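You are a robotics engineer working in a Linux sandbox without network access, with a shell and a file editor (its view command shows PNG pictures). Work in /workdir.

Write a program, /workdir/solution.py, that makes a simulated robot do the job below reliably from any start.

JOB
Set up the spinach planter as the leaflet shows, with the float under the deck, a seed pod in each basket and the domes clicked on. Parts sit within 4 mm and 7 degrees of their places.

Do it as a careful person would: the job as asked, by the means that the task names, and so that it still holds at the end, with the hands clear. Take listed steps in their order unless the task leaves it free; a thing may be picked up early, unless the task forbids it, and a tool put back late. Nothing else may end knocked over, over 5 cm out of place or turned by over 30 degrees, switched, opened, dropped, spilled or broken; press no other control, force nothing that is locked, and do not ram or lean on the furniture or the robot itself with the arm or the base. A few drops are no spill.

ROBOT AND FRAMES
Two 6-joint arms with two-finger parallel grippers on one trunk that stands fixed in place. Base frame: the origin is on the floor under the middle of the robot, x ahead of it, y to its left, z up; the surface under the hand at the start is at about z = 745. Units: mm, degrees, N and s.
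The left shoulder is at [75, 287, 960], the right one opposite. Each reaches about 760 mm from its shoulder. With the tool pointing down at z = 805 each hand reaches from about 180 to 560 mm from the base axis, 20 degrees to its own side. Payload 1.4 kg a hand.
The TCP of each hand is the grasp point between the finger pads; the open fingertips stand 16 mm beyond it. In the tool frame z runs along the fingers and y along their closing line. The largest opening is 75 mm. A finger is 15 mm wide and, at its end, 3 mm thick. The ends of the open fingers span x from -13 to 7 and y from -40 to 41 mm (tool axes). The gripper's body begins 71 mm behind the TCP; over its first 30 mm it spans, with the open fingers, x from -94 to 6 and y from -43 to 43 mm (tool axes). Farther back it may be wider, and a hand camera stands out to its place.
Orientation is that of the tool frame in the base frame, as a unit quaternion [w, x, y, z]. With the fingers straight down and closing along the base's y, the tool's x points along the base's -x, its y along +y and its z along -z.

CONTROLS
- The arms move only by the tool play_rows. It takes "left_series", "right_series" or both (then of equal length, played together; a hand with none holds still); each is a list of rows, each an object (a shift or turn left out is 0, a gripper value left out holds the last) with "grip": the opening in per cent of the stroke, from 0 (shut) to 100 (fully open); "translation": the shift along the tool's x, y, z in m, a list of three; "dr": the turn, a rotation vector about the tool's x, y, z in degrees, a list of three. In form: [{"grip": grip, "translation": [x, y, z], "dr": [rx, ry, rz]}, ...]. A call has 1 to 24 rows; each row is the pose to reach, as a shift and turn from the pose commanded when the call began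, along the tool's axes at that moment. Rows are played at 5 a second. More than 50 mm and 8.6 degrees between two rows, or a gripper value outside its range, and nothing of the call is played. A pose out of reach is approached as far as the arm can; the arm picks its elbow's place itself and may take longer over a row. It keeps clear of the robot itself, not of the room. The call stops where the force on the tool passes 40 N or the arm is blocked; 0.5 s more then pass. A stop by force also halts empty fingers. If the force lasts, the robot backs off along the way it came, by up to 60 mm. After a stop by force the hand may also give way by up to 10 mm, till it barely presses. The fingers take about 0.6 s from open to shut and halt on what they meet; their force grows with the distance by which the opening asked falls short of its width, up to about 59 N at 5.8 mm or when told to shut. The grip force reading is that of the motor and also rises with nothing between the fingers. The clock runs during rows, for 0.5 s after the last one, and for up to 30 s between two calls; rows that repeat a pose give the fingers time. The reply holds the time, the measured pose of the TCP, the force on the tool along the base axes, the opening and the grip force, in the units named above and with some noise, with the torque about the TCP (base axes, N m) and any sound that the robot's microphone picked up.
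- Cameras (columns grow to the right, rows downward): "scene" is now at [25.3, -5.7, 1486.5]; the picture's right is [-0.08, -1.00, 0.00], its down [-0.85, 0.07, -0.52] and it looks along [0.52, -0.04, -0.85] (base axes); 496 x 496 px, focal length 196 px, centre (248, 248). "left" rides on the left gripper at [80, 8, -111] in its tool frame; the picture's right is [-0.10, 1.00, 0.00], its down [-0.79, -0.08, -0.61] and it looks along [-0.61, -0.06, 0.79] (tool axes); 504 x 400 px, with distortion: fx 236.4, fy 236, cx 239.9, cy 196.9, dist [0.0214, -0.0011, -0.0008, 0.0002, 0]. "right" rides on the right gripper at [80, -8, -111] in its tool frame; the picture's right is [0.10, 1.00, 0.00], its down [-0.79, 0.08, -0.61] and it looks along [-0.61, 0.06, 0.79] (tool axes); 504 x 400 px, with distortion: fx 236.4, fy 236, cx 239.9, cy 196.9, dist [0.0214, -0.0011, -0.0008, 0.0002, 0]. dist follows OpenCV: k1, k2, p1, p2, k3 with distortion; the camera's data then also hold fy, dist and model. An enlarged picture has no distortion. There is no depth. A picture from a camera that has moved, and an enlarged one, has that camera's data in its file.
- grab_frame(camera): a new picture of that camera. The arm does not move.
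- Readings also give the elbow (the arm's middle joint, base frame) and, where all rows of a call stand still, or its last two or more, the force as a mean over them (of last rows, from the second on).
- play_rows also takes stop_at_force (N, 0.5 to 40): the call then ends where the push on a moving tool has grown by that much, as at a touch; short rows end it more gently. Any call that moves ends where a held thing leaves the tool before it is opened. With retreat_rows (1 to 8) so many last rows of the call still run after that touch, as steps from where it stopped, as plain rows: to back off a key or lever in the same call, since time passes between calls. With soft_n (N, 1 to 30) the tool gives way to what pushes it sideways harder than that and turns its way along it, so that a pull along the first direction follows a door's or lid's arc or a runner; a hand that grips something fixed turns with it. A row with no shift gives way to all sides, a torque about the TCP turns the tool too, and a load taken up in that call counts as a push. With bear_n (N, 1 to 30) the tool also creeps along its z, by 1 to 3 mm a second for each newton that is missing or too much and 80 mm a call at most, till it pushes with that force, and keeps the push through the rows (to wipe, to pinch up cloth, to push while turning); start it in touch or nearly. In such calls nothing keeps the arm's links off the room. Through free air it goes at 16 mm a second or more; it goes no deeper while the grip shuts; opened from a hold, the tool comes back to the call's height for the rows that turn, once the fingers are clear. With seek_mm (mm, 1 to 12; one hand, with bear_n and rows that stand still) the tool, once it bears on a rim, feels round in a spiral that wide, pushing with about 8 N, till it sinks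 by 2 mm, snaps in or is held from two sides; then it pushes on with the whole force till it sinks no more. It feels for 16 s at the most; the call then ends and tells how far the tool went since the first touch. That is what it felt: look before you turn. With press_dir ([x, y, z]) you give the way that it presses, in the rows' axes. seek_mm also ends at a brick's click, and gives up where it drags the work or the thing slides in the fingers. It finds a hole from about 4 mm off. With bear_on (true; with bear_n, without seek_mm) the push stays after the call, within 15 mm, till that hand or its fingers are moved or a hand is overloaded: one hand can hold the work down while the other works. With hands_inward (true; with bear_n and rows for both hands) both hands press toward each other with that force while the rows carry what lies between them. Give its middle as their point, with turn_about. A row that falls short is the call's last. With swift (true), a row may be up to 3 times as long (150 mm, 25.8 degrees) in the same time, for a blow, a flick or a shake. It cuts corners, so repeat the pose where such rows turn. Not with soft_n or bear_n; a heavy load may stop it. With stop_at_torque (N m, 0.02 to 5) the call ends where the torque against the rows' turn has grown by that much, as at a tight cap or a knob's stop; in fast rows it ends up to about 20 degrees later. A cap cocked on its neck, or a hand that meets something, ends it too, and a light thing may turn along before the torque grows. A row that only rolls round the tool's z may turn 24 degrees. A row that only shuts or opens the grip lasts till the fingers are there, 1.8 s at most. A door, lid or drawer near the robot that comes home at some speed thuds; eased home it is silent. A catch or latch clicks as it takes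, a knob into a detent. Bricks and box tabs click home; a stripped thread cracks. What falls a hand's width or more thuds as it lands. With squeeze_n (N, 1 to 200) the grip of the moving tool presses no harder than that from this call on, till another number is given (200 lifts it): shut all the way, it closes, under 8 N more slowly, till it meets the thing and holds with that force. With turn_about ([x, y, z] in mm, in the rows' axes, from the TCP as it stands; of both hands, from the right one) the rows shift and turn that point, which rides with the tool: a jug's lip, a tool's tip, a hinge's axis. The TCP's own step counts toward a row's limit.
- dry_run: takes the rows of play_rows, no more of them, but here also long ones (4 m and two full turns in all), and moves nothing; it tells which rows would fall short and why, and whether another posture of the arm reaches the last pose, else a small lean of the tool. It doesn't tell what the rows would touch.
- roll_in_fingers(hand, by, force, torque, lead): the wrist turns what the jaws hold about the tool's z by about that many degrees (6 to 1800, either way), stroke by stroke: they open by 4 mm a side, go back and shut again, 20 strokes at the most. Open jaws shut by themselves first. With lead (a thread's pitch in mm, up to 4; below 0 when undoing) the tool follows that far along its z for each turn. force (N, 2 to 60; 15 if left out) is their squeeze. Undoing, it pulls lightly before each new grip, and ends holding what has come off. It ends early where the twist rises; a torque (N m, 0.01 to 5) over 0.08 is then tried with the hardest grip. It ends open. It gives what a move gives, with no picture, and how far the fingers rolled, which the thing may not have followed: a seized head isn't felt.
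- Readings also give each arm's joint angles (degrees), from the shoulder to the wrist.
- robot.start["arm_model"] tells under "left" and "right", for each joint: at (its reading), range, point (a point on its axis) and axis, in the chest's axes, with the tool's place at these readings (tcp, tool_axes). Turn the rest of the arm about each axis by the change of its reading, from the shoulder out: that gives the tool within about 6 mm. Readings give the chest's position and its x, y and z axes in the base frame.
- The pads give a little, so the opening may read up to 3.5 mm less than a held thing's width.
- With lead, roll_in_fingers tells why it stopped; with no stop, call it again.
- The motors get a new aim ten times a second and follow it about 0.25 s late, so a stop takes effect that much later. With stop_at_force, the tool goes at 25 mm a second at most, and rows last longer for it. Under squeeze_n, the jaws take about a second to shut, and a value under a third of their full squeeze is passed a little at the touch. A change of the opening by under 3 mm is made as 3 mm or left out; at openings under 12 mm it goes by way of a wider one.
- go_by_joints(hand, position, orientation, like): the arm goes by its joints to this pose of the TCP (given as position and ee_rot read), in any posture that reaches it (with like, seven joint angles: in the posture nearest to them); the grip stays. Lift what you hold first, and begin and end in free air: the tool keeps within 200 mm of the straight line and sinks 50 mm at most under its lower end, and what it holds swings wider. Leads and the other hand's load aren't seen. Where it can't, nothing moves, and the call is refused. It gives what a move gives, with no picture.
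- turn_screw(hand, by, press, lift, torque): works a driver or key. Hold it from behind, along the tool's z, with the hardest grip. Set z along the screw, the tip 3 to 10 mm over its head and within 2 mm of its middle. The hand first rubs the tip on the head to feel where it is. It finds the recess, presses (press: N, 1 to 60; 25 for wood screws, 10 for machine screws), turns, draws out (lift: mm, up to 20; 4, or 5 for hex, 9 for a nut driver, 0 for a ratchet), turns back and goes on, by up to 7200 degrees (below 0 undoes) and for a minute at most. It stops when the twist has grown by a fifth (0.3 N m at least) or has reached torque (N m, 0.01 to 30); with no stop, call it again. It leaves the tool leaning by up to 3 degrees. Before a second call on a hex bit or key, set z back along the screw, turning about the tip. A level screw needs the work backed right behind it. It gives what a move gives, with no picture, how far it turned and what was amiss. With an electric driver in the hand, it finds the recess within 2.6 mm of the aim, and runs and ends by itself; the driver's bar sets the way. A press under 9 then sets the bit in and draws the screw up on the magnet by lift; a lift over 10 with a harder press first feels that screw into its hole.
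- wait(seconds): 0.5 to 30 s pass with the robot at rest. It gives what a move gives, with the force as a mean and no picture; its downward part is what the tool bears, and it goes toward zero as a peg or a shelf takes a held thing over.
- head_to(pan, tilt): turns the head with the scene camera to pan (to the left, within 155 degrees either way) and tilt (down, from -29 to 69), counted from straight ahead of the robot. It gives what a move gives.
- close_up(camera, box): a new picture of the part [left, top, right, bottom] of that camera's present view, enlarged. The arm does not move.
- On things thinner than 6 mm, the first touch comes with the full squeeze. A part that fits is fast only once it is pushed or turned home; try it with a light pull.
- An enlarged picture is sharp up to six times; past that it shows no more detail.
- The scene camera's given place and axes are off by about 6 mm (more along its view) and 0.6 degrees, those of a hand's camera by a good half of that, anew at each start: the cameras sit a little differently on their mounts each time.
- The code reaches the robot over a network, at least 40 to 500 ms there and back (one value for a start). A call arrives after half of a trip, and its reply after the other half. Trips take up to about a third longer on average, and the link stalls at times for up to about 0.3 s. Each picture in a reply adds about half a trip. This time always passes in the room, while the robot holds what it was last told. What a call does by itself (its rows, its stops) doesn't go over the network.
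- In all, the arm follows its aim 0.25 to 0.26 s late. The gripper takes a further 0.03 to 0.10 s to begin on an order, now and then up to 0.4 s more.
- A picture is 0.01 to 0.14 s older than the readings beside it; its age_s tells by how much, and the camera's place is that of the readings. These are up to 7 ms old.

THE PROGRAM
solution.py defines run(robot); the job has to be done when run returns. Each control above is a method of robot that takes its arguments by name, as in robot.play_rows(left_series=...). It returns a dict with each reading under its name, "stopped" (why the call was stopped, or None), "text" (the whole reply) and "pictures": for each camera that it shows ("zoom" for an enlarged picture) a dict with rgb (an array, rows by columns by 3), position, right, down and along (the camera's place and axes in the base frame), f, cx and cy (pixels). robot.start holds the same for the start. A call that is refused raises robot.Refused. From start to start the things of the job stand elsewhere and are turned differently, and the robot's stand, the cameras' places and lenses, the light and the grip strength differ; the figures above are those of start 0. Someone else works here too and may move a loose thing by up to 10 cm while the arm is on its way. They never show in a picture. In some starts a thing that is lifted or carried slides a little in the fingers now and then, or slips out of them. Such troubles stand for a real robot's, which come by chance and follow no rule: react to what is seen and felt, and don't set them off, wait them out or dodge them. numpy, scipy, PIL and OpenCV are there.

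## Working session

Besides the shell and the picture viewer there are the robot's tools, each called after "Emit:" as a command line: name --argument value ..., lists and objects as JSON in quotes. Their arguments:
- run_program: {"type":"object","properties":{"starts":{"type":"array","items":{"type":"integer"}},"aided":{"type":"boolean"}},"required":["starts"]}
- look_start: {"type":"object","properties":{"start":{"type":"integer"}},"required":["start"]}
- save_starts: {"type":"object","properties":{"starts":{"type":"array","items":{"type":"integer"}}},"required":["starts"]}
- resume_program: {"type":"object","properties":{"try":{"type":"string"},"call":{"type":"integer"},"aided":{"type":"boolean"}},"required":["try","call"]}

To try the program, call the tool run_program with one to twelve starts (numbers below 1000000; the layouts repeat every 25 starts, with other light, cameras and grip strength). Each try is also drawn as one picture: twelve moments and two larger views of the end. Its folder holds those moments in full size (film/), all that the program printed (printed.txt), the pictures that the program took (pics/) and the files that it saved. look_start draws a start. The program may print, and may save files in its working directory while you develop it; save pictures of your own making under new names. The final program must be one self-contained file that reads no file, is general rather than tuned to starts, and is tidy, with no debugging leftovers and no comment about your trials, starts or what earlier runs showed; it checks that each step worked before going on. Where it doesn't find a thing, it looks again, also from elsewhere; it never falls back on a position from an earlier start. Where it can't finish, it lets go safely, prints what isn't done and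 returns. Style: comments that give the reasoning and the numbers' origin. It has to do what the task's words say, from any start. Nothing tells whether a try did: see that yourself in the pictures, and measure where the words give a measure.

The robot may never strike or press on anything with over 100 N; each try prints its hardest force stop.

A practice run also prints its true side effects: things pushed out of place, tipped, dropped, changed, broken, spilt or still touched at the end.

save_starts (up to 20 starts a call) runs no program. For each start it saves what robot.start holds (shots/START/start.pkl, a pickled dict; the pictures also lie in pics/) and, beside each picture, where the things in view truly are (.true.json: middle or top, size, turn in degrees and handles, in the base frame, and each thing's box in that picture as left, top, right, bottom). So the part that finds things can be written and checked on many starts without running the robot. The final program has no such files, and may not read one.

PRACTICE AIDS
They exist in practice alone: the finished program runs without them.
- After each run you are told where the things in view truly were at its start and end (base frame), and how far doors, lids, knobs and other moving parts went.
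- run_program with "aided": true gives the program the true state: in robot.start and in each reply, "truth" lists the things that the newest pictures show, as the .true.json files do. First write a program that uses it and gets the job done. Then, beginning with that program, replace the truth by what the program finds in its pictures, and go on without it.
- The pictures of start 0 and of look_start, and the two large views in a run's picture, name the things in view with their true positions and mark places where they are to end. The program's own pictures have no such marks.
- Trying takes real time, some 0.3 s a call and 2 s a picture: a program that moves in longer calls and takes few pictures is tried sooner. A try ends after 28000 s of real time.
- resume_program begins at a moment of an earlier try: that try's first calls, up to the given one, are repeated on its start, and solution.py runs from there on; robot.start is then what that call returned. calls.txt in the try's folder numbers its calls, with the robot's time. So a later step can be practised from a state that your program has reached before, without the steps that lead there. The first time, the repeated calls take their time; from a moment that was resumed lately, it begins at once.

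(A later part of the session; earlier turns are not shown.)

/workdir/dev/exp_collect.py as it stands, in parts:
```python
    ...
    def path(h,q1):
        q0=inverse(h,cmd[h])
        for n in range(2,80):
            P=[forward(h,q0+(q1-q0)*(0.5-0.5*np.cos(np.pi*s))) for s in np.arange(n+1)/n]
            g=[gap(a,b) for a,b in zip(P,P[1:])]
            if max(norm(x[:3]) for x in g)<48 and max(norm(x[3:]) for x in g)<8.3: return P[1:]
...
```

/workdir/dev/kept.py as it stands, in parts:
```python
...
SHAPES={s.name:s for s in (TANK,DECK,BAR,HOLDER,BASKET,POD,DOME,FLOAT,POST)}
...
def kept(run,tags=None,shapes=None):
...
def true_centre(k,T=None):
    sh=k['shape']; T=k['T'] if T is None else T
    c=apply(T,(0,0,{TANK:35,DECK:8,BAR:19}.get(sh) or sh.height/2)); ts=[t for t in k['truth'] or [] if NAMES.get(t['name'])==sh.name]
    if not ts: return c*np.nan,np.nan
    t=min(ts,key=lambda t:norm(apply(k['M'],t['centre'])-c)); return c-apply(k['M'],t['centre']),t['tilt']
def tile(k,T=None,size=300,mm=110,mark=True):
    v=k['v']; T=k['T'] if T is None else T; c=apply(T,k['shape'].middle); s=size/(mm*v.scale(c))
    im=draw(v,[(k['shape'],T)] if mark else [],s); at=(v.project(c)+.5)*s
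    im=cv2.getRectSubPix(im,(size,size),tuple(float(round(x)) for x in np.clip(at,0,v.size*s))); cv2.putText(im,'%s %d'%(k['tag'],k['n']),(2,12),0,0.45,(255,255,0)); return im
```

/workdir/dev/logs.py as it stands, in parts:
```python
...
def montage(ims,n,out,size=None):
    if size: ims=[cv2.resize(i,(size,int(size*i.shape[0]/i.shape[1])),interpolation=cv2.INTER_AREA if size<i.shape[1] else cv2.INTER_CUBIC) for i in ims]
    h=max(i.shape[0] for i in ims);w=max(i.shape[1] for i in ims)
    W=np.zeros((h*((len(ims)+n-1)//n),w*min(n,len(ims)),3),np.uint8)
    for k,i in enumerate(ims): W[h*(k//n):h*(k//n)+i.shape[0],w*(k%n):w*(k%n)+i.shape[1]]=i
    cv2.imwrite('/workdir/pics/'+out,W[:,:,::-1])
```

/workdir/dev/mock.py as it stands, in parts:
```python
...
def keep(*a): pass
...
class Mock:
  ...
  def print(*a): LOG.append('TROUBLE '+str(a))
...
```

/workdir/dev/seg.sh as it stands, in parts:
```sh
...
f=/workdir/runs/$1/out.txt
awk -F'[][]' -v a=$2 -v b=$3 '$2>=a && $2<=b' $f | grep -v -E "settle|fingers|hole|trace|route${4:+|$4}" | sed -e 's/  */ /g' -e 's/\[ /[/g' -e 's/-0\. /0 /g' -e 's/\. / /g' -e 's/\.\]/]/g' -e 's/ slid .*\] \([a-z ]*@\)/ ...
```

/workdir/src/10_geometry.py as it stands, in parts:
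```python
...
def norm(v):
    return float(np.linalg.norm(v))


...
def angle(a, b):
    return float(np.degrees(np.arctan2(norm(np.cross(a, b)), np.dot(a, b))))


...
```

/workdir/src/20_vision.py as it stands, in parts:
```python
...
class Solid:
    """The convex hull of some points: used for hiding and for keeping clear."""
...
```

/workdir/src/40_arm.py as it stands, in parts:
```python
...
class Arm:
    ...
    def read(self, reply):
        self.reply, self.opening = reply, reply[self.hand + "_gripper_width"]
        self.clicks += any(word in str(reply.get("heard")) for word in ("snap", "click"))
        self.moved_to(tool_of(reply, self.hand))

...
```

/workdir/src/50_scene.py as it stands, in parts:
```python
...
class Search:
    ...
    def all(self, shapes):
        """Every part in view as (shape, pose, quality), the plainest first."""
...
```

Emit:
run_program --starts '[1,2,3,4,9,11]' --aided true

```text
start 1: the program ran to its end; ended at 844 s after 432 calls; force stops 0; side effects: none; picture: runs/022_start1/film.png
truly, at the start (base frame, mm): water float middle [424.0, -336.0, 792.0], turned 156.0 degrees; planter deck middle [466.0, 70.0, 775.0], turned -90.0 degrees; net basket middle [529.0, 491.0, 763.0], turned -179.0 degrees; spinach seed pod middle [284.0, 402.0, 776.0], turned -180.0 degrees; net basket middle [358.0, 413.0, 784.0], turned -20.0 degrees; net basket middle [410.0, 329.0, 784.0], turned -102.0 degrees; spinach seed pod middle [537.0, 317.0, 788.0], turned -172.0 degrees; net basket middle [454.0, 477.0, 762.0], turned -42.0 degrees; lamp post middle [566.0, -178.0, 857.0], turned -90.0 degrees; lamp post middle [566.0, -252.0, 857.0], turned -90.0 degrees; grow light bar middle [561.0, 70.0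, 776.0], turned -90.0 degrees; grow dome middle [574.0, -332.0, 768.0], turned 127.0 degrees; grow dome middle [317.0, -331.0, 768.0], turned 14.0 degrees; grow dome middle [387.0, -262.0, 774.0], turned 177.0 degrees; grow dome middle [494.0, -303.0, 774.0], turned -137.0 degrees; planter tank middle [366.0, 70.0, 792.0], turned -90.0 degrees
truly, at the end (base frame, mm): planter deck middle [366.0, 71.0, 827.0], turned -90.0 degrees; net basket middle [368.0, 176.0, 822.0], turned 15.0 degrees; spinach seed pod middle [367.0, 9.0, 830.0], turned 135.0 degrees; net basket middle [367.0, 10.0, 822.0], turned -66.0 degrees; spinach seed pod middle [365.0, 123.0, 830.0], turned -153.0 degrees; net basket middle [366.0, 65.0, 822.0], turned -133.0 degrees; spinach seed pod middle [366.0, 65.0, 830.0], turned 129.0 degrees; net basket middle [366.0, 123.0, 822.0], turned 135.0 degrees; spinach seed pod middle [368.0, 176.0, 830.0], turned 87.0 degrees; lamp post middle [566.0, -178.0, 857.0], turned -90.0 degrees; lamp post middle [566.0, -252.0, 857.0], turned -90.0 degrees; grow light bar middle [561.0, 70.0, 776.0], turned -90.0 degrees; grow dome middle [574.0, -332.0, 768.0], turned 127.0 degrees; grow dome middle [309.0, -330.0, 768.0], turned 9.0 degrees; grow dome middle [387.0, -262.0, 774.0], turned 177.0 degrees; grow dome middle [494.0, -303.0, 774.0], turned -137.0 degrees
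 trying again
no place for the hands to pass the dome; trying again
no place for the hands to pass the dome; trying again
no place for the hands to pass the dome; trying again
no place for the hands to pass the dome; trying again
no place for the hands to pass the dome; trying again
no place for the hands to pass the dome; trying again
no place for the hands to pass the dome; trying again
no place for the hands to pass the dome; trying again
no place for the hands to pass the dome; trying again
Giving up: a dome is still not in its place.
Not done: dome, dome, dome, dome, post, post, light bar

start 2: the program ran to its end; ended at 1723 s after 1040 calls; force stops 0; side effects: none; picture: runs/022_start2/film.png
truly, at the start (base frame, mm): water float middle [457.0, -468.0, 804.0], turned -14.0 degrees; planter deck middle [416.0, -130.0, 775.0], turned -90.0 degrees; net basket middle [247.0, 93.0, 784.0], turned -89.0 degrees; spinach seed pod middle [430.0, 139.0, 788.0], turned 127.0 degrees; net basket middle [294.0, 227.0, 784.0], turned -113.0 degrees; spinach seed pod middle [282.0, 287.0, 776.0], turned 10.0 degrees; net basket middle [227.0, 196.0, 772.0], turned -169.0 degrees; spinach seed pod middle [602.0, 148.0, 757.0], turned -116.0 degrees; net basket middle [307.0, 139.0, 784.0], turned 174.0 degrees; spinach seed pod middle [489.0, 232.0, 788.0], turned 51.0 degrees; lamp post middle [516.0, -378.0, 857.0], turned -90.0 degrees; lamp post middle [516.0, -452.0, 857.0], turned -90.0 degrees; grow light bar middle [505.0, -74.0, 776.0], turned -90.0 degrees; grow dome middle [291.0, -375.0, 774.0], turned -90.0 degrees; grow dome middle [279.0, -581.0, 762.0], turned 14.0 degrees; grow dome middle [391.0, -465.0, 774.0], turned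 25.0 degrees
truly, at the end (base frame, mm): water float middle [316.0, -245.0, 808.0], turned 74.0 degrees; planter deck middle [316.0, -131.0, 827.0], turned -90.0 degrees; net basket middle [317.0, -136.0, 822.0], turned -165.0 degrees; spinach seed pod middle [315.0, -191.0, 830.0], turned 107.0 degrees; net basket middle [316.0, -80.0, 822.0], turned -140.0 degrees; spinach seed pod middle [317.0, -136.0, 830.0], turned -64.0 degrees; net basket middle [317.0, -24.0, 822.0], turned 164.0 degrees; spinach seed pod middle [316.0, -23.0, 830.0], turned 163.0 degrees; net basket middle [315.0, -192.0, 822.0], turned 170.0 degrees; spinach seed pod middle [316.0, -79.0, 830.0], turned 25.0 degrees; lamp post middle [316.0, 34.0, 877.0], turned 105.0 degrees; lamp post middle [316.0, -294.0, 877.0], turned -85.0 degrees; grow light bar middle [316.0, -130.0, 972.0], turned -90.0 degrees; grow dome middle [316.0, -80.0, 861.0], turned -57.0 degrees; grow dome middle [315.0, -192.0, 861.0], turned -99.0 degrees; grow dome middle [317.0, -24.0, 861.0], turned -88.0 degrees
 mm above and 0 mm beside its place; trying again
the dome ended 5 mm above and 0 mm beside its place; trying again
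the dome ended 8 mm above and 0 mm beside its place; trying again
the dome ended 6 mm above and 2 mm beside its place; trying again
the dome ended 6 mm above and 2 mm beside its place; trying again
the dome ended 5 mm above and 1 mm beside its place; trying again
the dome ended 5 mm above and 1 mm beside its place; trying again
the dome ended 5 mm above and 1 mm beside its place; trying again
the dome ended 7 mm above and 4 mm beside its place; trying again
The planter is set up.

start 3: the program ran to its end; ended at 919 s after 535 calls; force stops 0; side effects: none; picture: runs/022_start3/film.png
truly, at the start (base frame, mm): water float middle [413.0, -335.0, 792.0], turned 29.0 degrees; planter deck middle [516.0, 70.0, 775.0], turned -90.0 degrees; net basket middle [432.0, 389.0, 784.0], turned 165.0 degrees; spinach seed pod middle [331.0, 359.0, 776.0], turned -87.0 degrees; net basket middle [558.0, 479.0, 772.0], turned -66.0 degrees; spinach seed pod middle [544.0, 362.0, 788.0], turned -52.0 degrees; net basket middle [645.0, 301.0, 784.0], turned -177.0 degrees; spinach seed pod middle [374.0, 367.0, 788.0], turned 67.0 degrees; net basket middle [374.0, 468.0, 772.0], turned -124.0 degrees; lamp post middle [616.0, -178.0, 857.0], turned -90.0 degrees; lamp post middle [616.0, -252.0, 857.0], turned -90.0 degrees; grow light bar middle [611.0, 70.0, 776.0], turned -90.0 degrees; grow dome middle [543.0, -203.0, 774.0], turned 116.0 degrees; grow dome middle [427.0, -260.0, 774.0], turned -36.0 degrees; grow dome middle [471.0, -175.0, 774.0], turned -90.0 degrees; grow dome middle [579.0, -381.0, 762.0], turned 13.0 degrees
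truly, at the end (base frame, mm): water float middle [416.0, -45.0, 808.0], turned 30.0 degrees; planter deck middle [416.0, 71.0, 827.0], turned -90.0 degrees; net basket middle [416.0, 65.0, 822.0], turned 121.0 degrees; spinach seed pod middle [416.0, 65.0, 830.0], turned -102.0 degrees; net basket middle [415.0, 121.0, 822.0], turned -139.0 degrees; spinach seed pod middle [415.0, 121.0, 830.0], turned -127.0 degrees; net basket middle [416.0, 179.0, 822.0], turned 107.0 degrees; spinach seed pod middle [417.0, 10.0, 830.0], turned 87.0 degrees; net basket middle [417.0, 11.0, 822.0], turned -135.0 degrees; spinach seed pod middle [415.0, 178.0, 830.0], turned 132.0 degrees; lamp post middle [616.0, -178.0, 857.0], turned -90.0 degrees; lamp post middle [616.0, -252.0, 857.0], turned -90.0 degrees; grow light bar middle [611.0, 70.0, 776.0], turned -90.0 degrees; grow dome middle [543.0, -203.0, 774.0], turned 116.0 degrees; grow dome middle [426.0, -256.0, 774.0], turned -73.0 degrees; grow dome middle [471.0, -175.0, 774.0], turned -90.0 degrees
nds to pass the dome; trying again
the dome sits askew in the fingers; trying again
no place for the hands to pass the dome; trying again
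no place for the hands to pass the dome; trying again
no place for the hands to pass the dome; trying again
the dome sits askew in the fingers; trying again
no place for the hands to pass the dome; trying again
no place for the hands to pass the dome; trying again
no place for the hands to pass the dome; trying again
the dome sits askew in the fingers; trying again
Giving up: a dome is still not in its place.
Not done: dome, dome, dome, post, post, light bar

start 4: the program ran to its end; ended at 993 s after 609 calls; force stops 1, the hardest at 40 N; side effects: none; picture: runs/022_start4/film.png
truly, at the start (base frame, mm): water float middle [259.0, -390.0, 804.0], turned -28.0 degrees; planter deck middle [416.0, -130.0, 775.0], turned -90.0 degrees; net basket middle [375.0, 123.0, 784.0], turned 139.0 degrees; spinach seed pod middle [231.0, 230.0, 776.0], turned 19.0 degrees; net basket middle [323.0, 220.0, 784.0], turned 120.0 degrees; spinach seed pod middle [549.0, 277.0, 776.0], turned 8.0 degrees; net basket middle [539.0, 124.0, 784.0], turned 97.0 degrees; spinach seed pod middle [450.0, 108.0, 788.0], turned 24.0 degrees; net basket middle [401.0, 279.0, 763.0], turned 6.0 degrees; spinach seed pod middle [259.0, 161.0, 788.0], turned -18.0 degrees; lamp post middle [516.0, -378.0, 857.0], turned -90.0 degrees; lamp post middle [516.0, -452.0, 857.0], turned -90.0 degrees; grow light bar middle [511.0, -130.0, 776.0], turned -90.0 degrees; grow dome middle [416.0, -532.0, 768.0], turned 157.0 degrees; grow dome middle [247.0, -502.0, 770.0], turned 140.0 degrees; grow dome middle [393.0, -384.0, 774.0], turned -89.0 degrees
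truly, at the end (base frame, mm): planter deck middle [317.0, -131.0, 827.0], turned -90.0 degrees; net basket middle [317.0, -192.0, 822.0], turned 62.0 degrees; spinach seed pod middle [315.0, -136.0, 830.0], turned 2.0 degrees; net basket middle [316.0, -136.0, 822.0], turned 88.0 degrees; spinach seed pod middle [417.0, -77.0, 792.0], turned -30.0 degrees; net basket middle [417.0, -77.0, 784.0], turned 56.0 degrees; spinach seed pod middle [317.0, -22.0, 830.0], turned 3.0 degrees; net basket middle [317.0, -22.0, 822.0], turned 135.0 degrees; spinach seed pod middle [316.0, -191.0, 830.0], turned -5.0 degrees; lamp post middle [516.0, -378.0, 857.0], turned -90.0 degrees; lamp post middle [516.0, -452.0, 857.0], turned -90.0 degrees; grow light bar middle [511.0, -130.0, 776.0], turned -90.0 degrees; grow dome middle [412.0, -198.0, 780.0], turned -164.0 degrees; grow dome middle [417.0, -77.0, 824.0], turned -124.0 degrees; grow dome middle [317.0, -22.0, 861.0], turned 0.0 degrees; grow dome middle [315.0, -82.0, 852.0], turned -56.0 degrees
o pass the dome; trying again
no place for the hands to pass the dome; trying again
right arm: the part slipped out of the fingers; trying again
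the dome ended 5 mm above and 1 mm beside its place; trying again
right arm: stopped in row 10 (right hand): the force on the tool passed its limit at 40 N (the readings are from after the stop); the commanded pose is now the measured one; trying again
no place for the hands to pass the dome; trying again
no place for the hands to pass the dome; trying again
Giving up: a dome is still not in its place.
Not done: dome, dome, dome, post, post, light bar

start 9: the program ran to its end; ended at 1150 s after 837 calls; force stops 0; side effects: none; picture: runs/022_start9/film.png
truly, at the start (base frame, mm): water float middle [464.0, -547.0, 756.0], turned -110.0 degrees; planter deck middle [516.0, -80.0, 775.0], turned -90.0 degrees; net basket middle [367.0, 172.0, 784.0], turned 117.0 degrees; spinach seed pod middle [399.0, 321.0, 776.0], turned -34.0 degrees; net basket middle [530.0, 258.0, 784.0], turned -39.0 degrees; spinach seed pod middle [469.0, 233.0, 788.0], turned -34.0 degrees; net basket middle [467.0, 165.0, 784.0], turned -56.0 degrees; spinach seed pod middle [618.0, 222.0, 788.0], turned -95.0 degrees; net basket middle [526.0, 335.0, 772.0], turned 33.0 degrees; spinach seed pod middle [640.0, 287.0, 788.0], turned -165.0 degrees; lamp post middle [616.0, -328.0, 857.0], turned -90.0 degrees; lamp post middle [616.0, -402.0, 857.0], turned -90.0 degrees; grow light bar middle [611.0, -80.0, 776.0], turned -90.0 degrees; grow dome middle [541.0, -368.0, 774.0], turned -163.0 degrees; grow dome middle [364.0, -363.0, 774.0], turned 113.0 degrees; grow dome middle [459.0, -357.0, 774.0], turned -2.0 degrees
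truly, at the end (base frame, mm): water float middle [416.0, -195.0, 808.0], turned 87.0 degrees; planter deck middle [417.0, -79.0, 827.0], turned -90.0 degrees; net basket middle [417.0, -141.0, 822.0], turned 17.0 degrees; spinach seed pod middle [417.0, -141.0, 830.0], turned -19.0 degrees; net basket middle [417.0, -28.0, 822.0], turned -71.0 degrees; spinach seed pod middle [416.0, -85.0, 830.0], turned -89.0 degrees; net basket middle [418.0, 29.0, 822.0], turned -73.0 degrees; spinach seed pod middle [416.0, -28.0, 830.0], turned -141.0 degrees; net basket middle [416.0, -85.0, 822.0], turned 39.0 degrees; spinach seed pod middle [418.0, 30.0, 830.0], turned 161.0 degrees; lamp post middle [416.0, -244.0, 877.0], turned -59.0 degrees; lamp post middle [416.0, 84.0, 877.0], turned -23.0 degrees; grow light bar middle [416.0, -79.0, 972.0], turned -90.0 degrees; grow dome middle [416.0, -85.0, 861.0], turned -146.0 degrees; grow dome middle [418.0, 29.0, 861.0], turned 131.0 degrees; grow dome middle [417.0, -28.0, 861.0], turned 13.0 degrees
the deck ended 5 mm above and 2 mm beside its place; trying again
the deck ended 6 mm above and 3 mm beside its place; trying again
the deck ended 14 mm above and 7 mm beside its place; trying again
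the deck ended 7 mm above and 2 mm beside its place; trying again
the pod sits askew in the fingers; trying again
no place for the hands to pass the pod; trying again
no place for the hands to pass the pod; trying again
no place for the hands to pass the pod; trying again
The planter is set up.

start 11: the program ran to its end; ended at 1615 s after 982 calls; force stops 0; side effects: sp post1 is still touched; picture: runs/022_start11/film.png
truly, at the start (base frame, mm): water float middle [280.0, -606.0, 756.0], turned 174.0 degrees; planter deck middle [416.0, -130.0, 775.0], turned -90.0 degrees; net basket middle [329.0, 181.0, 784.0], turned -47.0 degrees; spinach seed pod middle [409.0, 261.0, 776.0], turned 34.0 degrees; net basket middle [543.0, 280.0, 772.0], turned 50.0 degrees; spinach seed pod middle [223.0, 142.0, 776.0], turned 53.0 degrees; net basket middle [406.0, 187.0, 784.0], turned -163.0 degrees; spinach seed pod middle [340.0, 270.0, 776.0], turned -116.0 degrees; net basket middle [284.0, 285.0, 763.0], turned 6.0 degrees; spinach seed pod middle [396.0, 92.0, 788.0], turned 20.0 degrees; lamp post middle [516.0, -378.0, 857.0], turned -90.0 degrees; lamp post middle [516.0, -452.0, 857.0], turned -90.0 degrees; grow light bar middle [511.0, -130.0, 776.0], turned -90.0 degrees; grow dome middle [453.0, -411.0, 774.0], turned 2.0 degrees; grow dome middle [301.0, -401.0, 774.0], turned -7.0 degrees; grow dome middle [362.0, -487.0, 774.0], turned 110.0 degrees
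truly, at the end (base frame, mm): planter deck middle [316.0, -129.0, 827.0], turned -90.0 degrees; net basket middle [317.0, -190.0, 822.0], turned -132.0 degrees; spinach seed pod middle [316.0, -23.0, 830.0], turned 4.0 degrees; net basket middle [316.0, -22.0, 822.0], turned -16.0 degrees; spinach seed pod middle [316.0, -190.0, 830.0], turned 71.0 degrees; net basket middle [315.0, -134.0, 822.0], turned -177.0 degrees; spinach seed pod middle [315.0, -78.0, 830.0], turned -132.0 degrees; net basket middle [315.0, -78.0, 822.0], turned -102.0 degrees; spinach seed pod middle [315.0, -134.0, 830.0], turned -57.0 degrees; lamp post middle [78.0, -515.0, 1015.0], turned 82.0 degrees; lamp post middle [516.0, -452.0, 857.0], turned -90.0 degrees; grow light bar middle [511.0, -130.0, 776.0], turned -90.0 degrees; grow dome middle [315.0, -134.0, 861.0], turned 51.0 degrees; grow dome middle [315.0, -78.0, 861.0], turned 24.0 degrees; grow dome middle [316.0, -22.0, 861.0], turned -71.0 degrees; grow dome middle [317.0, -190.0, 861.0], turned -10.0 degrees
beside its place; trying again
the post ended 10 mm above and 3 mm beside its place; trying again
no free spot for the post; trying again
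no free spot for the post; trying again
no free spot for the post; trying again
no free spot for the post; trying again
no free spot for the post; trying again
no free spot for the post; trying again
no free spot for the post; trying again
no free spot for the post; trying again
no free spot for the post; trying again
no free spot for the post; trying again
Giving up: a post is still not in its place.
Not done: post, post, light bar
no free spot for the post
```

```bash
cd /workdir; cat > dev/ev.sh <<'E'
#!/bin/bash
# ev.sh RUN [pattern] [width]: events of a run, repeats folded
f=/workdir/runs/$1/out.txt
grep -E "${2:-PRINT|HEARD|MOVED|TAKEN|=====}" $f | grep -E '^\[' | sed -e 's/; trying again//' -e 's/ cpu [0-9]*//' -e 's/===== /#/' -e 's/  */ /g' -e 's/\[ /[/g' -e 's/PRINT //' -e 's/HEARD //' -e 's/the \([a-z ]*\) ended \(.*\) mm above and \(.*\) mm beside its place/\1 +\2\/\3/' -e 's/no place for the hands to pass the/nopass/' -e 's/ in the fingers//' -e 's/TAKEN as slid .*ERR/slid/' -e 's/snap None/snap/' -e 's/Not done.*//' | cut -c1-${3:-90} | awk '{k=$0; sub(/^\[[0-9]+\] /,"",k); if(k!=p) printf "%s | ", $0; p=k} END{print ""}' | sed -e 's/\(\[[0-9]*\] #[0-9]* [a-z]* | \)\+\(\[[0-9]*\] #\)/\2/g'
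E
for s in 1 2 3 4 9 11; do echo "-- $s"; dev/ev.sh 022_start$s; done
```

```text
-- 1
[340] #10 dome | [356] slid [-2.1 -1.1 0.6] t4 | [357] the dome sits askew | [358] nopass dome | [425] Giving up: a dome is still not in its place. | [425]  | 
-- 2
[91] #1 deck | [117] slid [-5.8 0.9 10.7] t0 | [117] deck +15/8 | [120] slid [0.4 2.2 1.6] t4 | [139] slid [-4. 1.4 8.7] t0 | [139] deck +10/6 | [142] slid [0.1 0.9 1.8] t3 | [158] slid [-3.7 0.3 7.7] t1 | [174] slid [-2.6 0.8 7.1] t3 | [177] slid [-3. 0.8 5.8] t5 | [177] deck +19/8 | [180] slid [0. 1.1 1.2] t3 | [338] #6 pod | [353] slid [-0.4 0.4 2.2] t1 | [462] #10 dome | [493] dome +5/2 | [526] dome +7/1 | [544] dome +5/2 | [598] snap | [602] #11 dome | [642] snap | [646] #12 dome | [678] dome +5/0 | [710] dome +8/0 | [727] dome +6/2 | [791] snap | [795] #13 dome | [838] dome +5/1 | [883] dome +7/4 | [935] snap | [1006] #16 light bar | [1040] The planter is set up. | 
-- 3
[53] #0 float | [67] slid [-0.8 0.1 2.1] t0 | [81] #1 deck | [121] deck +10/4 | [376] #10 dome | [432] snap | [436] #11 dome | [451] slid [1.3 0.7 -1. ] t2 | [452] the dome sits askew | [453] nopass dome | [477] slid [0.9 -3.7 0.3] t1 | [478] the dome sits askew | [479] nopass dome | [502] slid [1.2 -3.2 1. ] t1 | [503] the dome sits askew | [504] nopass dome | [526] slid [0.6 -4.1 0.2] t1 | [527] the dome sits askew | [527] Giving up: a dome is still not in its place. | [527]  | 
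-- 4
[261] #7 pod | [276] slid [10. 12.6 -0.9] t1 | [282] pod +14/7 | [285] slid [-0.3 -0.1 -3.2] t31 | [353] #10 dome | [393] snap | [397] #11 dome | [411] slid [-0.2 1.7 -0.2] t2 | [426] dome +7/3 | [430] the dome sits askew | [431] nopass dome | [453] thud stopped in row 21 (right hand): the held thing left the tool; the commanded pos | [453] right arm: the part slipped out of the fingers | [476] dome +5/1 | [479] slid [-1.7 -1.8 0.9] t23 | [491] None stopped in row 10 (right hand): the force on the tool passed its limit at 40 N  | [491] right arm: stopped in row 10 (right hand): the force on the tool passed its limit at | [492] nopass dome | [589] slid [-1.6 -57.6 38.8] t0 | [607] Giving up: a dome is still not in its place. | [607]  | 
-- 9
[106] #1 deck | [152] deck +5/2 | [155] slid [-0.2 1. 3. ] t1 | [179] slid [-2.7 -1. 4.5] t0 | [182] deck +6/3 | [194] slid [-2.4 -1. 4.4] t1 | [197] deck +14/7 | [200] slid [-0.4 1.2 3. ] t1 | [207] slid [-2.7 -1.1 4.4] t0 | [233] deck +7/2 | [492] #9 pod | [510] slid [1.3 0.7 3.3] t3 | [511] the pod sits askew | [512] nopass pod | [549] #10 dome | [593] snap | [597] #11 dome | [634] snap | [638] #12 dome | [679] snap | [683] #13 dome | [723] snap | [794] #16 light bar | [811] slid [-13.1 4.6 -8.6] t5 | [837] The planter is set up. | 
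-- 11
[107] #1 deck | [145] slid [-5.1 0.6 11.4] t1 | [159] the deck does not come into line | [162] slid [0.8 1.1 2.3] t2 | [182] slid [-5.3 0.7 10.8] t1 | [196] the deck does not come into line | [199] slid [0.7 1. 2.3] t2 | [218] slid [-4.5 1.1 9.7] t1 | [232] the deck does not come into line | [235] slid [0.7 1.2 1.9] t2 | [248] slid [-4.3 1.2 9.4] t1 | [262] the deck does not come into line | [374] #4 basket | [380] the basket is not where it was seen | [496] #8 pod | [510] slid [12. 14. 3.4] t1 | [517] pod +14/6 | [527] pod +13/5 | [530] slid [2.3 -2.7 1.2] t43 | [542] the left hand cannot reach [336. -90. 946.] | [575] #10 dome | [617] snap | [621] #11 dome | [661] snap | [665] #12 dome | [674] the fingers met something on their way to the dome | [709] dome +9/1 | [743] dome +8/1 | [760] dome +9/2 | [773] no clear route for the right arm | [801] dome +5/2 | [828] snap | [832] #13 dome | [853] slid [56.8 -53.6 39.5] t0 | [879] snap | [883] #14 post | [907] MOVED 70.0 [0.1, 0.05] 0.25 [649.5 -57.6 757. ] [0. -0. 5.5] | [907] the tank is not in sight | [910] slid [-8.2 0.7 -1.2] t3 | [923] MOVED 70.0 [0.12, 0.15] 0.28 [650.6 -64.4 757. ] [0. -0. 5.] | [923] the tank is not in sight | [926] slid [-11.3 2.4 -0.6] t3 | [934] MOVED 70.0 [0.1, 0.11] 0.29 [649.7 -63.2 757. ] [-0. 0. 5.7] | [934] the tank is not in sight | [937] slid [-13.6 3.1 -1.3] t3 | [946] MOVED 70.0 [0.14, 0.2] 0.29 [650.6 -64.4 757. ] [0. -0. 4.8] | [946] the tank is not in sight | [949] slid [-6.9 0.7 -2.7] t3 | [960] post +11/3 | [963] slid [-11.4 2.3 -3.1] t3 | [975] post +10/3 | [976] no free spot for the post | [980] Giving up: a post is still not in its place. | [980]  | [980] no free spot for the post | 
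```

```bash
cd /workdir; cat > /tmp/t.py <<'E'
exec(open('/workdir/dev/kept.py').read())
import os
np.set_printoptions(precision=1)
rows=[]
for run in sorted(os.listdir('/workdir/runs')):
    if run[:3] not in ('021','022','015'): continue
    if not os.path.exists('/workdir/runs/%s/keep.pkl'%run): continue
    prev=None
    for k in kept(run,['held','close']):
        if k['tag']=='held' and prev is not None and prev['tag']=='close' and k['held'] is not None:
            e0=true_centre(prev)[0]; T=k['tool']@k['held']; e,t=true_centre(k,T)
            rows.append((run,k['n'],k['shape'].name,e,e0,t,round(angle(T[:3,2],Z))))
        prev=k
for name in SHAPES:
    r=[x for x in rows if x[2]==name and np.isfinite(x[3]).all()]
    if r:
        E=np.array([x[3] for x in r]); print(name,len(r),'median',np.median(E,0),'mad',1.5*np.median(abs(E-np.median(E,0)),0))
        for x in r:
            if norm(x[3])>4 or abs(x[5]-x[6])>3: print('    ',*x)
E
python3 /tmp/t.py
```

```text
deck 23 median [-0.4  0.4  1.4] mad [0.6 0.9 0.9]
light bar 3 median [-0.5  0.4  1. ] mad [0.7 0.2 2.7]
     022_start9 810 light bar [-13.3  -6.  -27.7] [6.9 5.4 2.8] 6 1
basket 48 median [ 0.1 -0.6 -0.2] mad [0.8 1.3 1. ]
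     015_start4 239 basket [0.6 1.7 2.2] [0.2 0.6 1.1] 4 0
     015_start5 230 basket [ 0.3 -5.3  3. ] [1.  4.3 0.6] 104 105
     022_start1 192 basket [-2.5 -2.6  2.9] [ 0.2 -0.1  2.2] 0 1
     022_start11 333 basket [ 0.9  1.6 -4. ] [2.3 0.9 2.3] 0 0
     022_start11 360 basket [ 2.9 -0.3  2.8] [ 2.3 -0.8  3.4] 1 1
     022_start4 221 basket [-1.5 -0.9  6.7] [ 0.2  0.7 -0.1] 0 0
pod 46 median [ 0.1 -0.5 -0.9] mad [1.1 1.1 0.8]
     015_start0 236 pod [-1.8 -3.4  1.6] [-0.9 -1.   0.4] 2 1
     022_start1 300 pod [-1.5 -3.9  0.9] [ 0.2 -0.6 -1.1] 0 0
     022_start11 454 pod [ 2.3 -1.1 -3.3] [1.1 1.9 1. ] 1 0
     022_start9 411 pod [ 0.7 -3.8 -1.6] [2.  0.2 2.2] 1 0
     022_start9 445 pod [ 1.9 -3.8 -1. ] [2.1 2.4 1.4] 1 0
     022_start9 510 pod [-3.2 -2.2 -5.7] [0.4 1.  1.7] 3 0
dome 46 median [-0.4  1.3  0.5] mad [2.5 2.5 3. ]
     015_start0 458 dome [ 60.2 -55.5  33.9] [ 137.3 -319.2  -88. ] 0 0
     015_start2 364 dome [-2.1  1.4  3. ] [ 0.1 -2.7  6.8] 179 0
     015_start2 391 dome [4.8 7.  0.5] [ 6.5 -5.5  0.1] 180 1
     015_start4 374 dome [-3.3  2.6 -1.7] [-0.5 -1.  -0. ] 0 1
     015_start4 452 dome [-1.8 -5.   9.5] [-3.9  3.3  9.5] 1 1
     015_start4 516 dome [-8.4  6.6  9.4] [-0.8  5.   9.6] 1 1
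     015_start7 471 dome [-76.2 401.8 121.5] [96.7 53.7  7. ] 0 0
     021_start9 528 dome [-41.  386.  147.2] [   8.6 -114.8   -6.3] 0 1
     021_start9 731 dome [-1.1  4.6  2.2] [-2.7  2.1  0.2] 6 5
     021_start9 808 dome [ 5.7  8.4 13.1] [-2.8  1.8  0.2] 9 9
     022_start1 356 dome [-0.4  0.5 -0.2] [-0.2 -0.4  0.8] 4 0
     022_start11 697 dome [ -4.7 -55.6  38. ] [  88.4 -124.2  -12.4] 0 0
     022_start11 853 dome [ 57.4 -55.5  40.1] [ 223.6 -398.4 -100. ] 0 0
     022_start2 661 dome [ 58.2 -55.7  37.6] [225.2  44.2   0.1] 0 0
     022_start2 750 dome [ 59.8 -55.2  38. ] [225.4  45.3  -0.3] 0 0
     022_start2 905 dome [ 0.   2.8 -7.7] [-0.4  1.6 -3.1] 1 0
     022_start3 397 dome [ 51.8 190.3 165.5] [  37.  -183.1   -8.8] 0 90
     022_start3 451 dome [ 1.9  0.6 -3.6] [-1.6 -1.   0.5] 2 0
     022_start4 411 dome [-2.9  2.7 -1.6] [-0.3  2.7  0.9] 2 0
     022_start4 470 dome [-2.  -1.4  2.5] [-3.3  0.9  3.6] 25 1
     022_start4 518 dome [-0.2  2.7 -7.2] [ 1.4  3.1 -2.4] 4 0
     022_start4 589 dome [ -2.2 -58.2  37.9] [ 114.  -331.4  -10.4] 0 0
     022_start9 697 dome [ 58.4 -57.   43.5] [ -47.8 -394.   -93. ] 0 0
float 18 median [-1.  -0.1 -0.4] mad [0.7 0.8 0.5]
post 8 median [-0.   0.2  0.7] mad [1.8 0.9 0.8]
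     022_start11 898 post [-3.6  2.4  1.3] [-1.3  2.  -1.7] 2 0
```

```bash
cd /workdir; show(){ grep -B1 -E "^\[$2\] TAKEN" runs/022_start$1/out.txt | head -1 | sed -e 's/  */ /g' -e 's/\[ /[/g' | cut -c1-200; }; show 2 117; show 2 120; show 2 139; show 11 145; show 9 179; show 4 276; show 11 510; show 3 451; show 3 477; show 1 356; show 9 510; show 2 353; show 9 811; show 11 910
cat > /tmp/t.py <<'E'
exec(open('/workdir/dev/kept.py').read())
ims=[]
for s,n,mm in ((4,276,90),(11,510,90),(3,477,80),(9,510,90),(2,117,330),(11,145,330),(9,811,400),(11,910,260)):
    k=[k for k in kept('022_start%d'%s,['held']) if k['n']==n][-1]; k['v'].fingers=[Solid(*b) for b in k['fingers']]
    ims.append(tile(k,None,380,mm))
montage(ims,4,'a.png')
E
python3 /tmp/t.py
```

```text
[117] held 0.82 0.48 91 1.3 [-0.9 -0. 0.4 0.1 -0. -0. ] slid 0.94 0.76 [-5.1 2. 9. 3.1 2. 1.3] deck@[303. -137. 839.] t0 ERR [-1.8 -0.7 2.1] t0
[120] held 0.38 0.04 59 15.6 [2.2 0.5 -2.6 -1.5 -1.5 -0.6] slid 0.99 0.93 [5.1 -0.5 -6.7 -3.2 -1.8 -1.2] deck@[306. -135. 882.] t2 ERR [-2.5 2.9 5.7] t4
[139] held 0.86 0.48 95 0.4 [-0.2 0.4 -0. 0.1 -0.1 0. ] slid 0.94 0.76 [-3.4 2. 6.8 2.3 1.4 1. ] deck@[303. -137. 838.] t0 ERR [-0.9 0. 1.9] t0
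[145] held 0.77 0.46 88 0.4 [0.4 0. -0.7 -0.1 -0.1 0.1] slid 0.86 0.68 [-4.7 2. 8.8 3. 0.8 1.4] deck@[334. -138. 837.] t1 ERR [-0.1 -0.9 1.9] t1
[179] held 0.84 0.47 109 0.7 [0.4 -0.1 0. 0.1 0.1 -0. ] slid 0.95 0.86 [-1.7 0.3 2.7 1. 1.5 0.5] deck@[426. -96. 836.] t0 ERR [-0.8 -1.3 1.8] t0
[276] held 0 0 0 0 [0. 0. 0. 0. 0. 0.] slid 1.0 1.0 [20.3 24.2 4.7 23.7 -19.9 -0.8] pod@[321. -141. 904.] t0 ERR [0.1 0.6 -1.3] t1
[510] held 0 0 0 0 [0. 0. 0. 0. 0. 0.] slid 1.0 1.0 [20.3 27.5 7.4 26.3 -19.3 0.7] pod@[332. -85. 903.] t0 ERR [1.5 -0. 0.9] t1
[451] held 0.76 0.64 26 8.2 [-0.1 1. 2.6 1.8 -0.5 0. ] slid 0.94 0.83 [1.2 2.6 2.9 9. -6.1 -0.3] dome@[411. 126. 923.] t2 ERR [1.6 1.1 -0.9] t2
[477] held 0.75 0.63 27 8.5 [-1.5 -0.3 1.6 0.8 0.8 0.1] slid 1.0 1.0 [-1.7 -0.6 2.4 12.4 2.6 0.1] dome@[411. 125. 923.] t1 ERR [0.5 0. -0.1] t1
[356] held 0.86 0.8 44 8.4 [-0.5 -1.3 1.8 0.6 -1.2 0. ] slid 1.0 1.0 [0.8 -0. 1. 5. -8.3 -0.3] dome@[369. 179. 901.] t1 ERR [-1.3 -1. 1.7] t4
[510] held 0.31 0.08 6 5.3 [1.1 0.6 -0. -0.6 1.1 0. ] slid 0.93 0.57 [5.5 4.1 9. 2.1 -2. 0. ] pod@[507. 11. 898.] t2 ERR [-1.5 -1.3 -5.7] t3
[353] held 0.86 0.38 53 4.9 [-2.3 2.5 -0.9 1.7 1.4 -0. ] slid 0.93 0.68 [-0.9 -1.9 3.3 -0.7 0.6 0. ] pod@[242. -196. 902.] t2 ERR [-1.4 3.5 -1.9] t1
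[811] held 0.14 0.06 16 27.2 [2.9 -1.1 -1. 0.6 0.1 -0.5] slid 0.38 0.09 [4.6 7.3 13.3 -5.8 -17.2 -6. ] light bar@[431. -97. 1025.] t2 ERR [-9.4 -6.3 -21.9] t5
[910] held 0 0 0 0 [0. 0. 0. 0. 0. 0.] slid 0.5 0.01 [-5.2 4.8 -0.7 2.1 1. -0.2] post@[331. 25. 950.] t0 ERR [-4.7 -0.6 -0.4] t3
```

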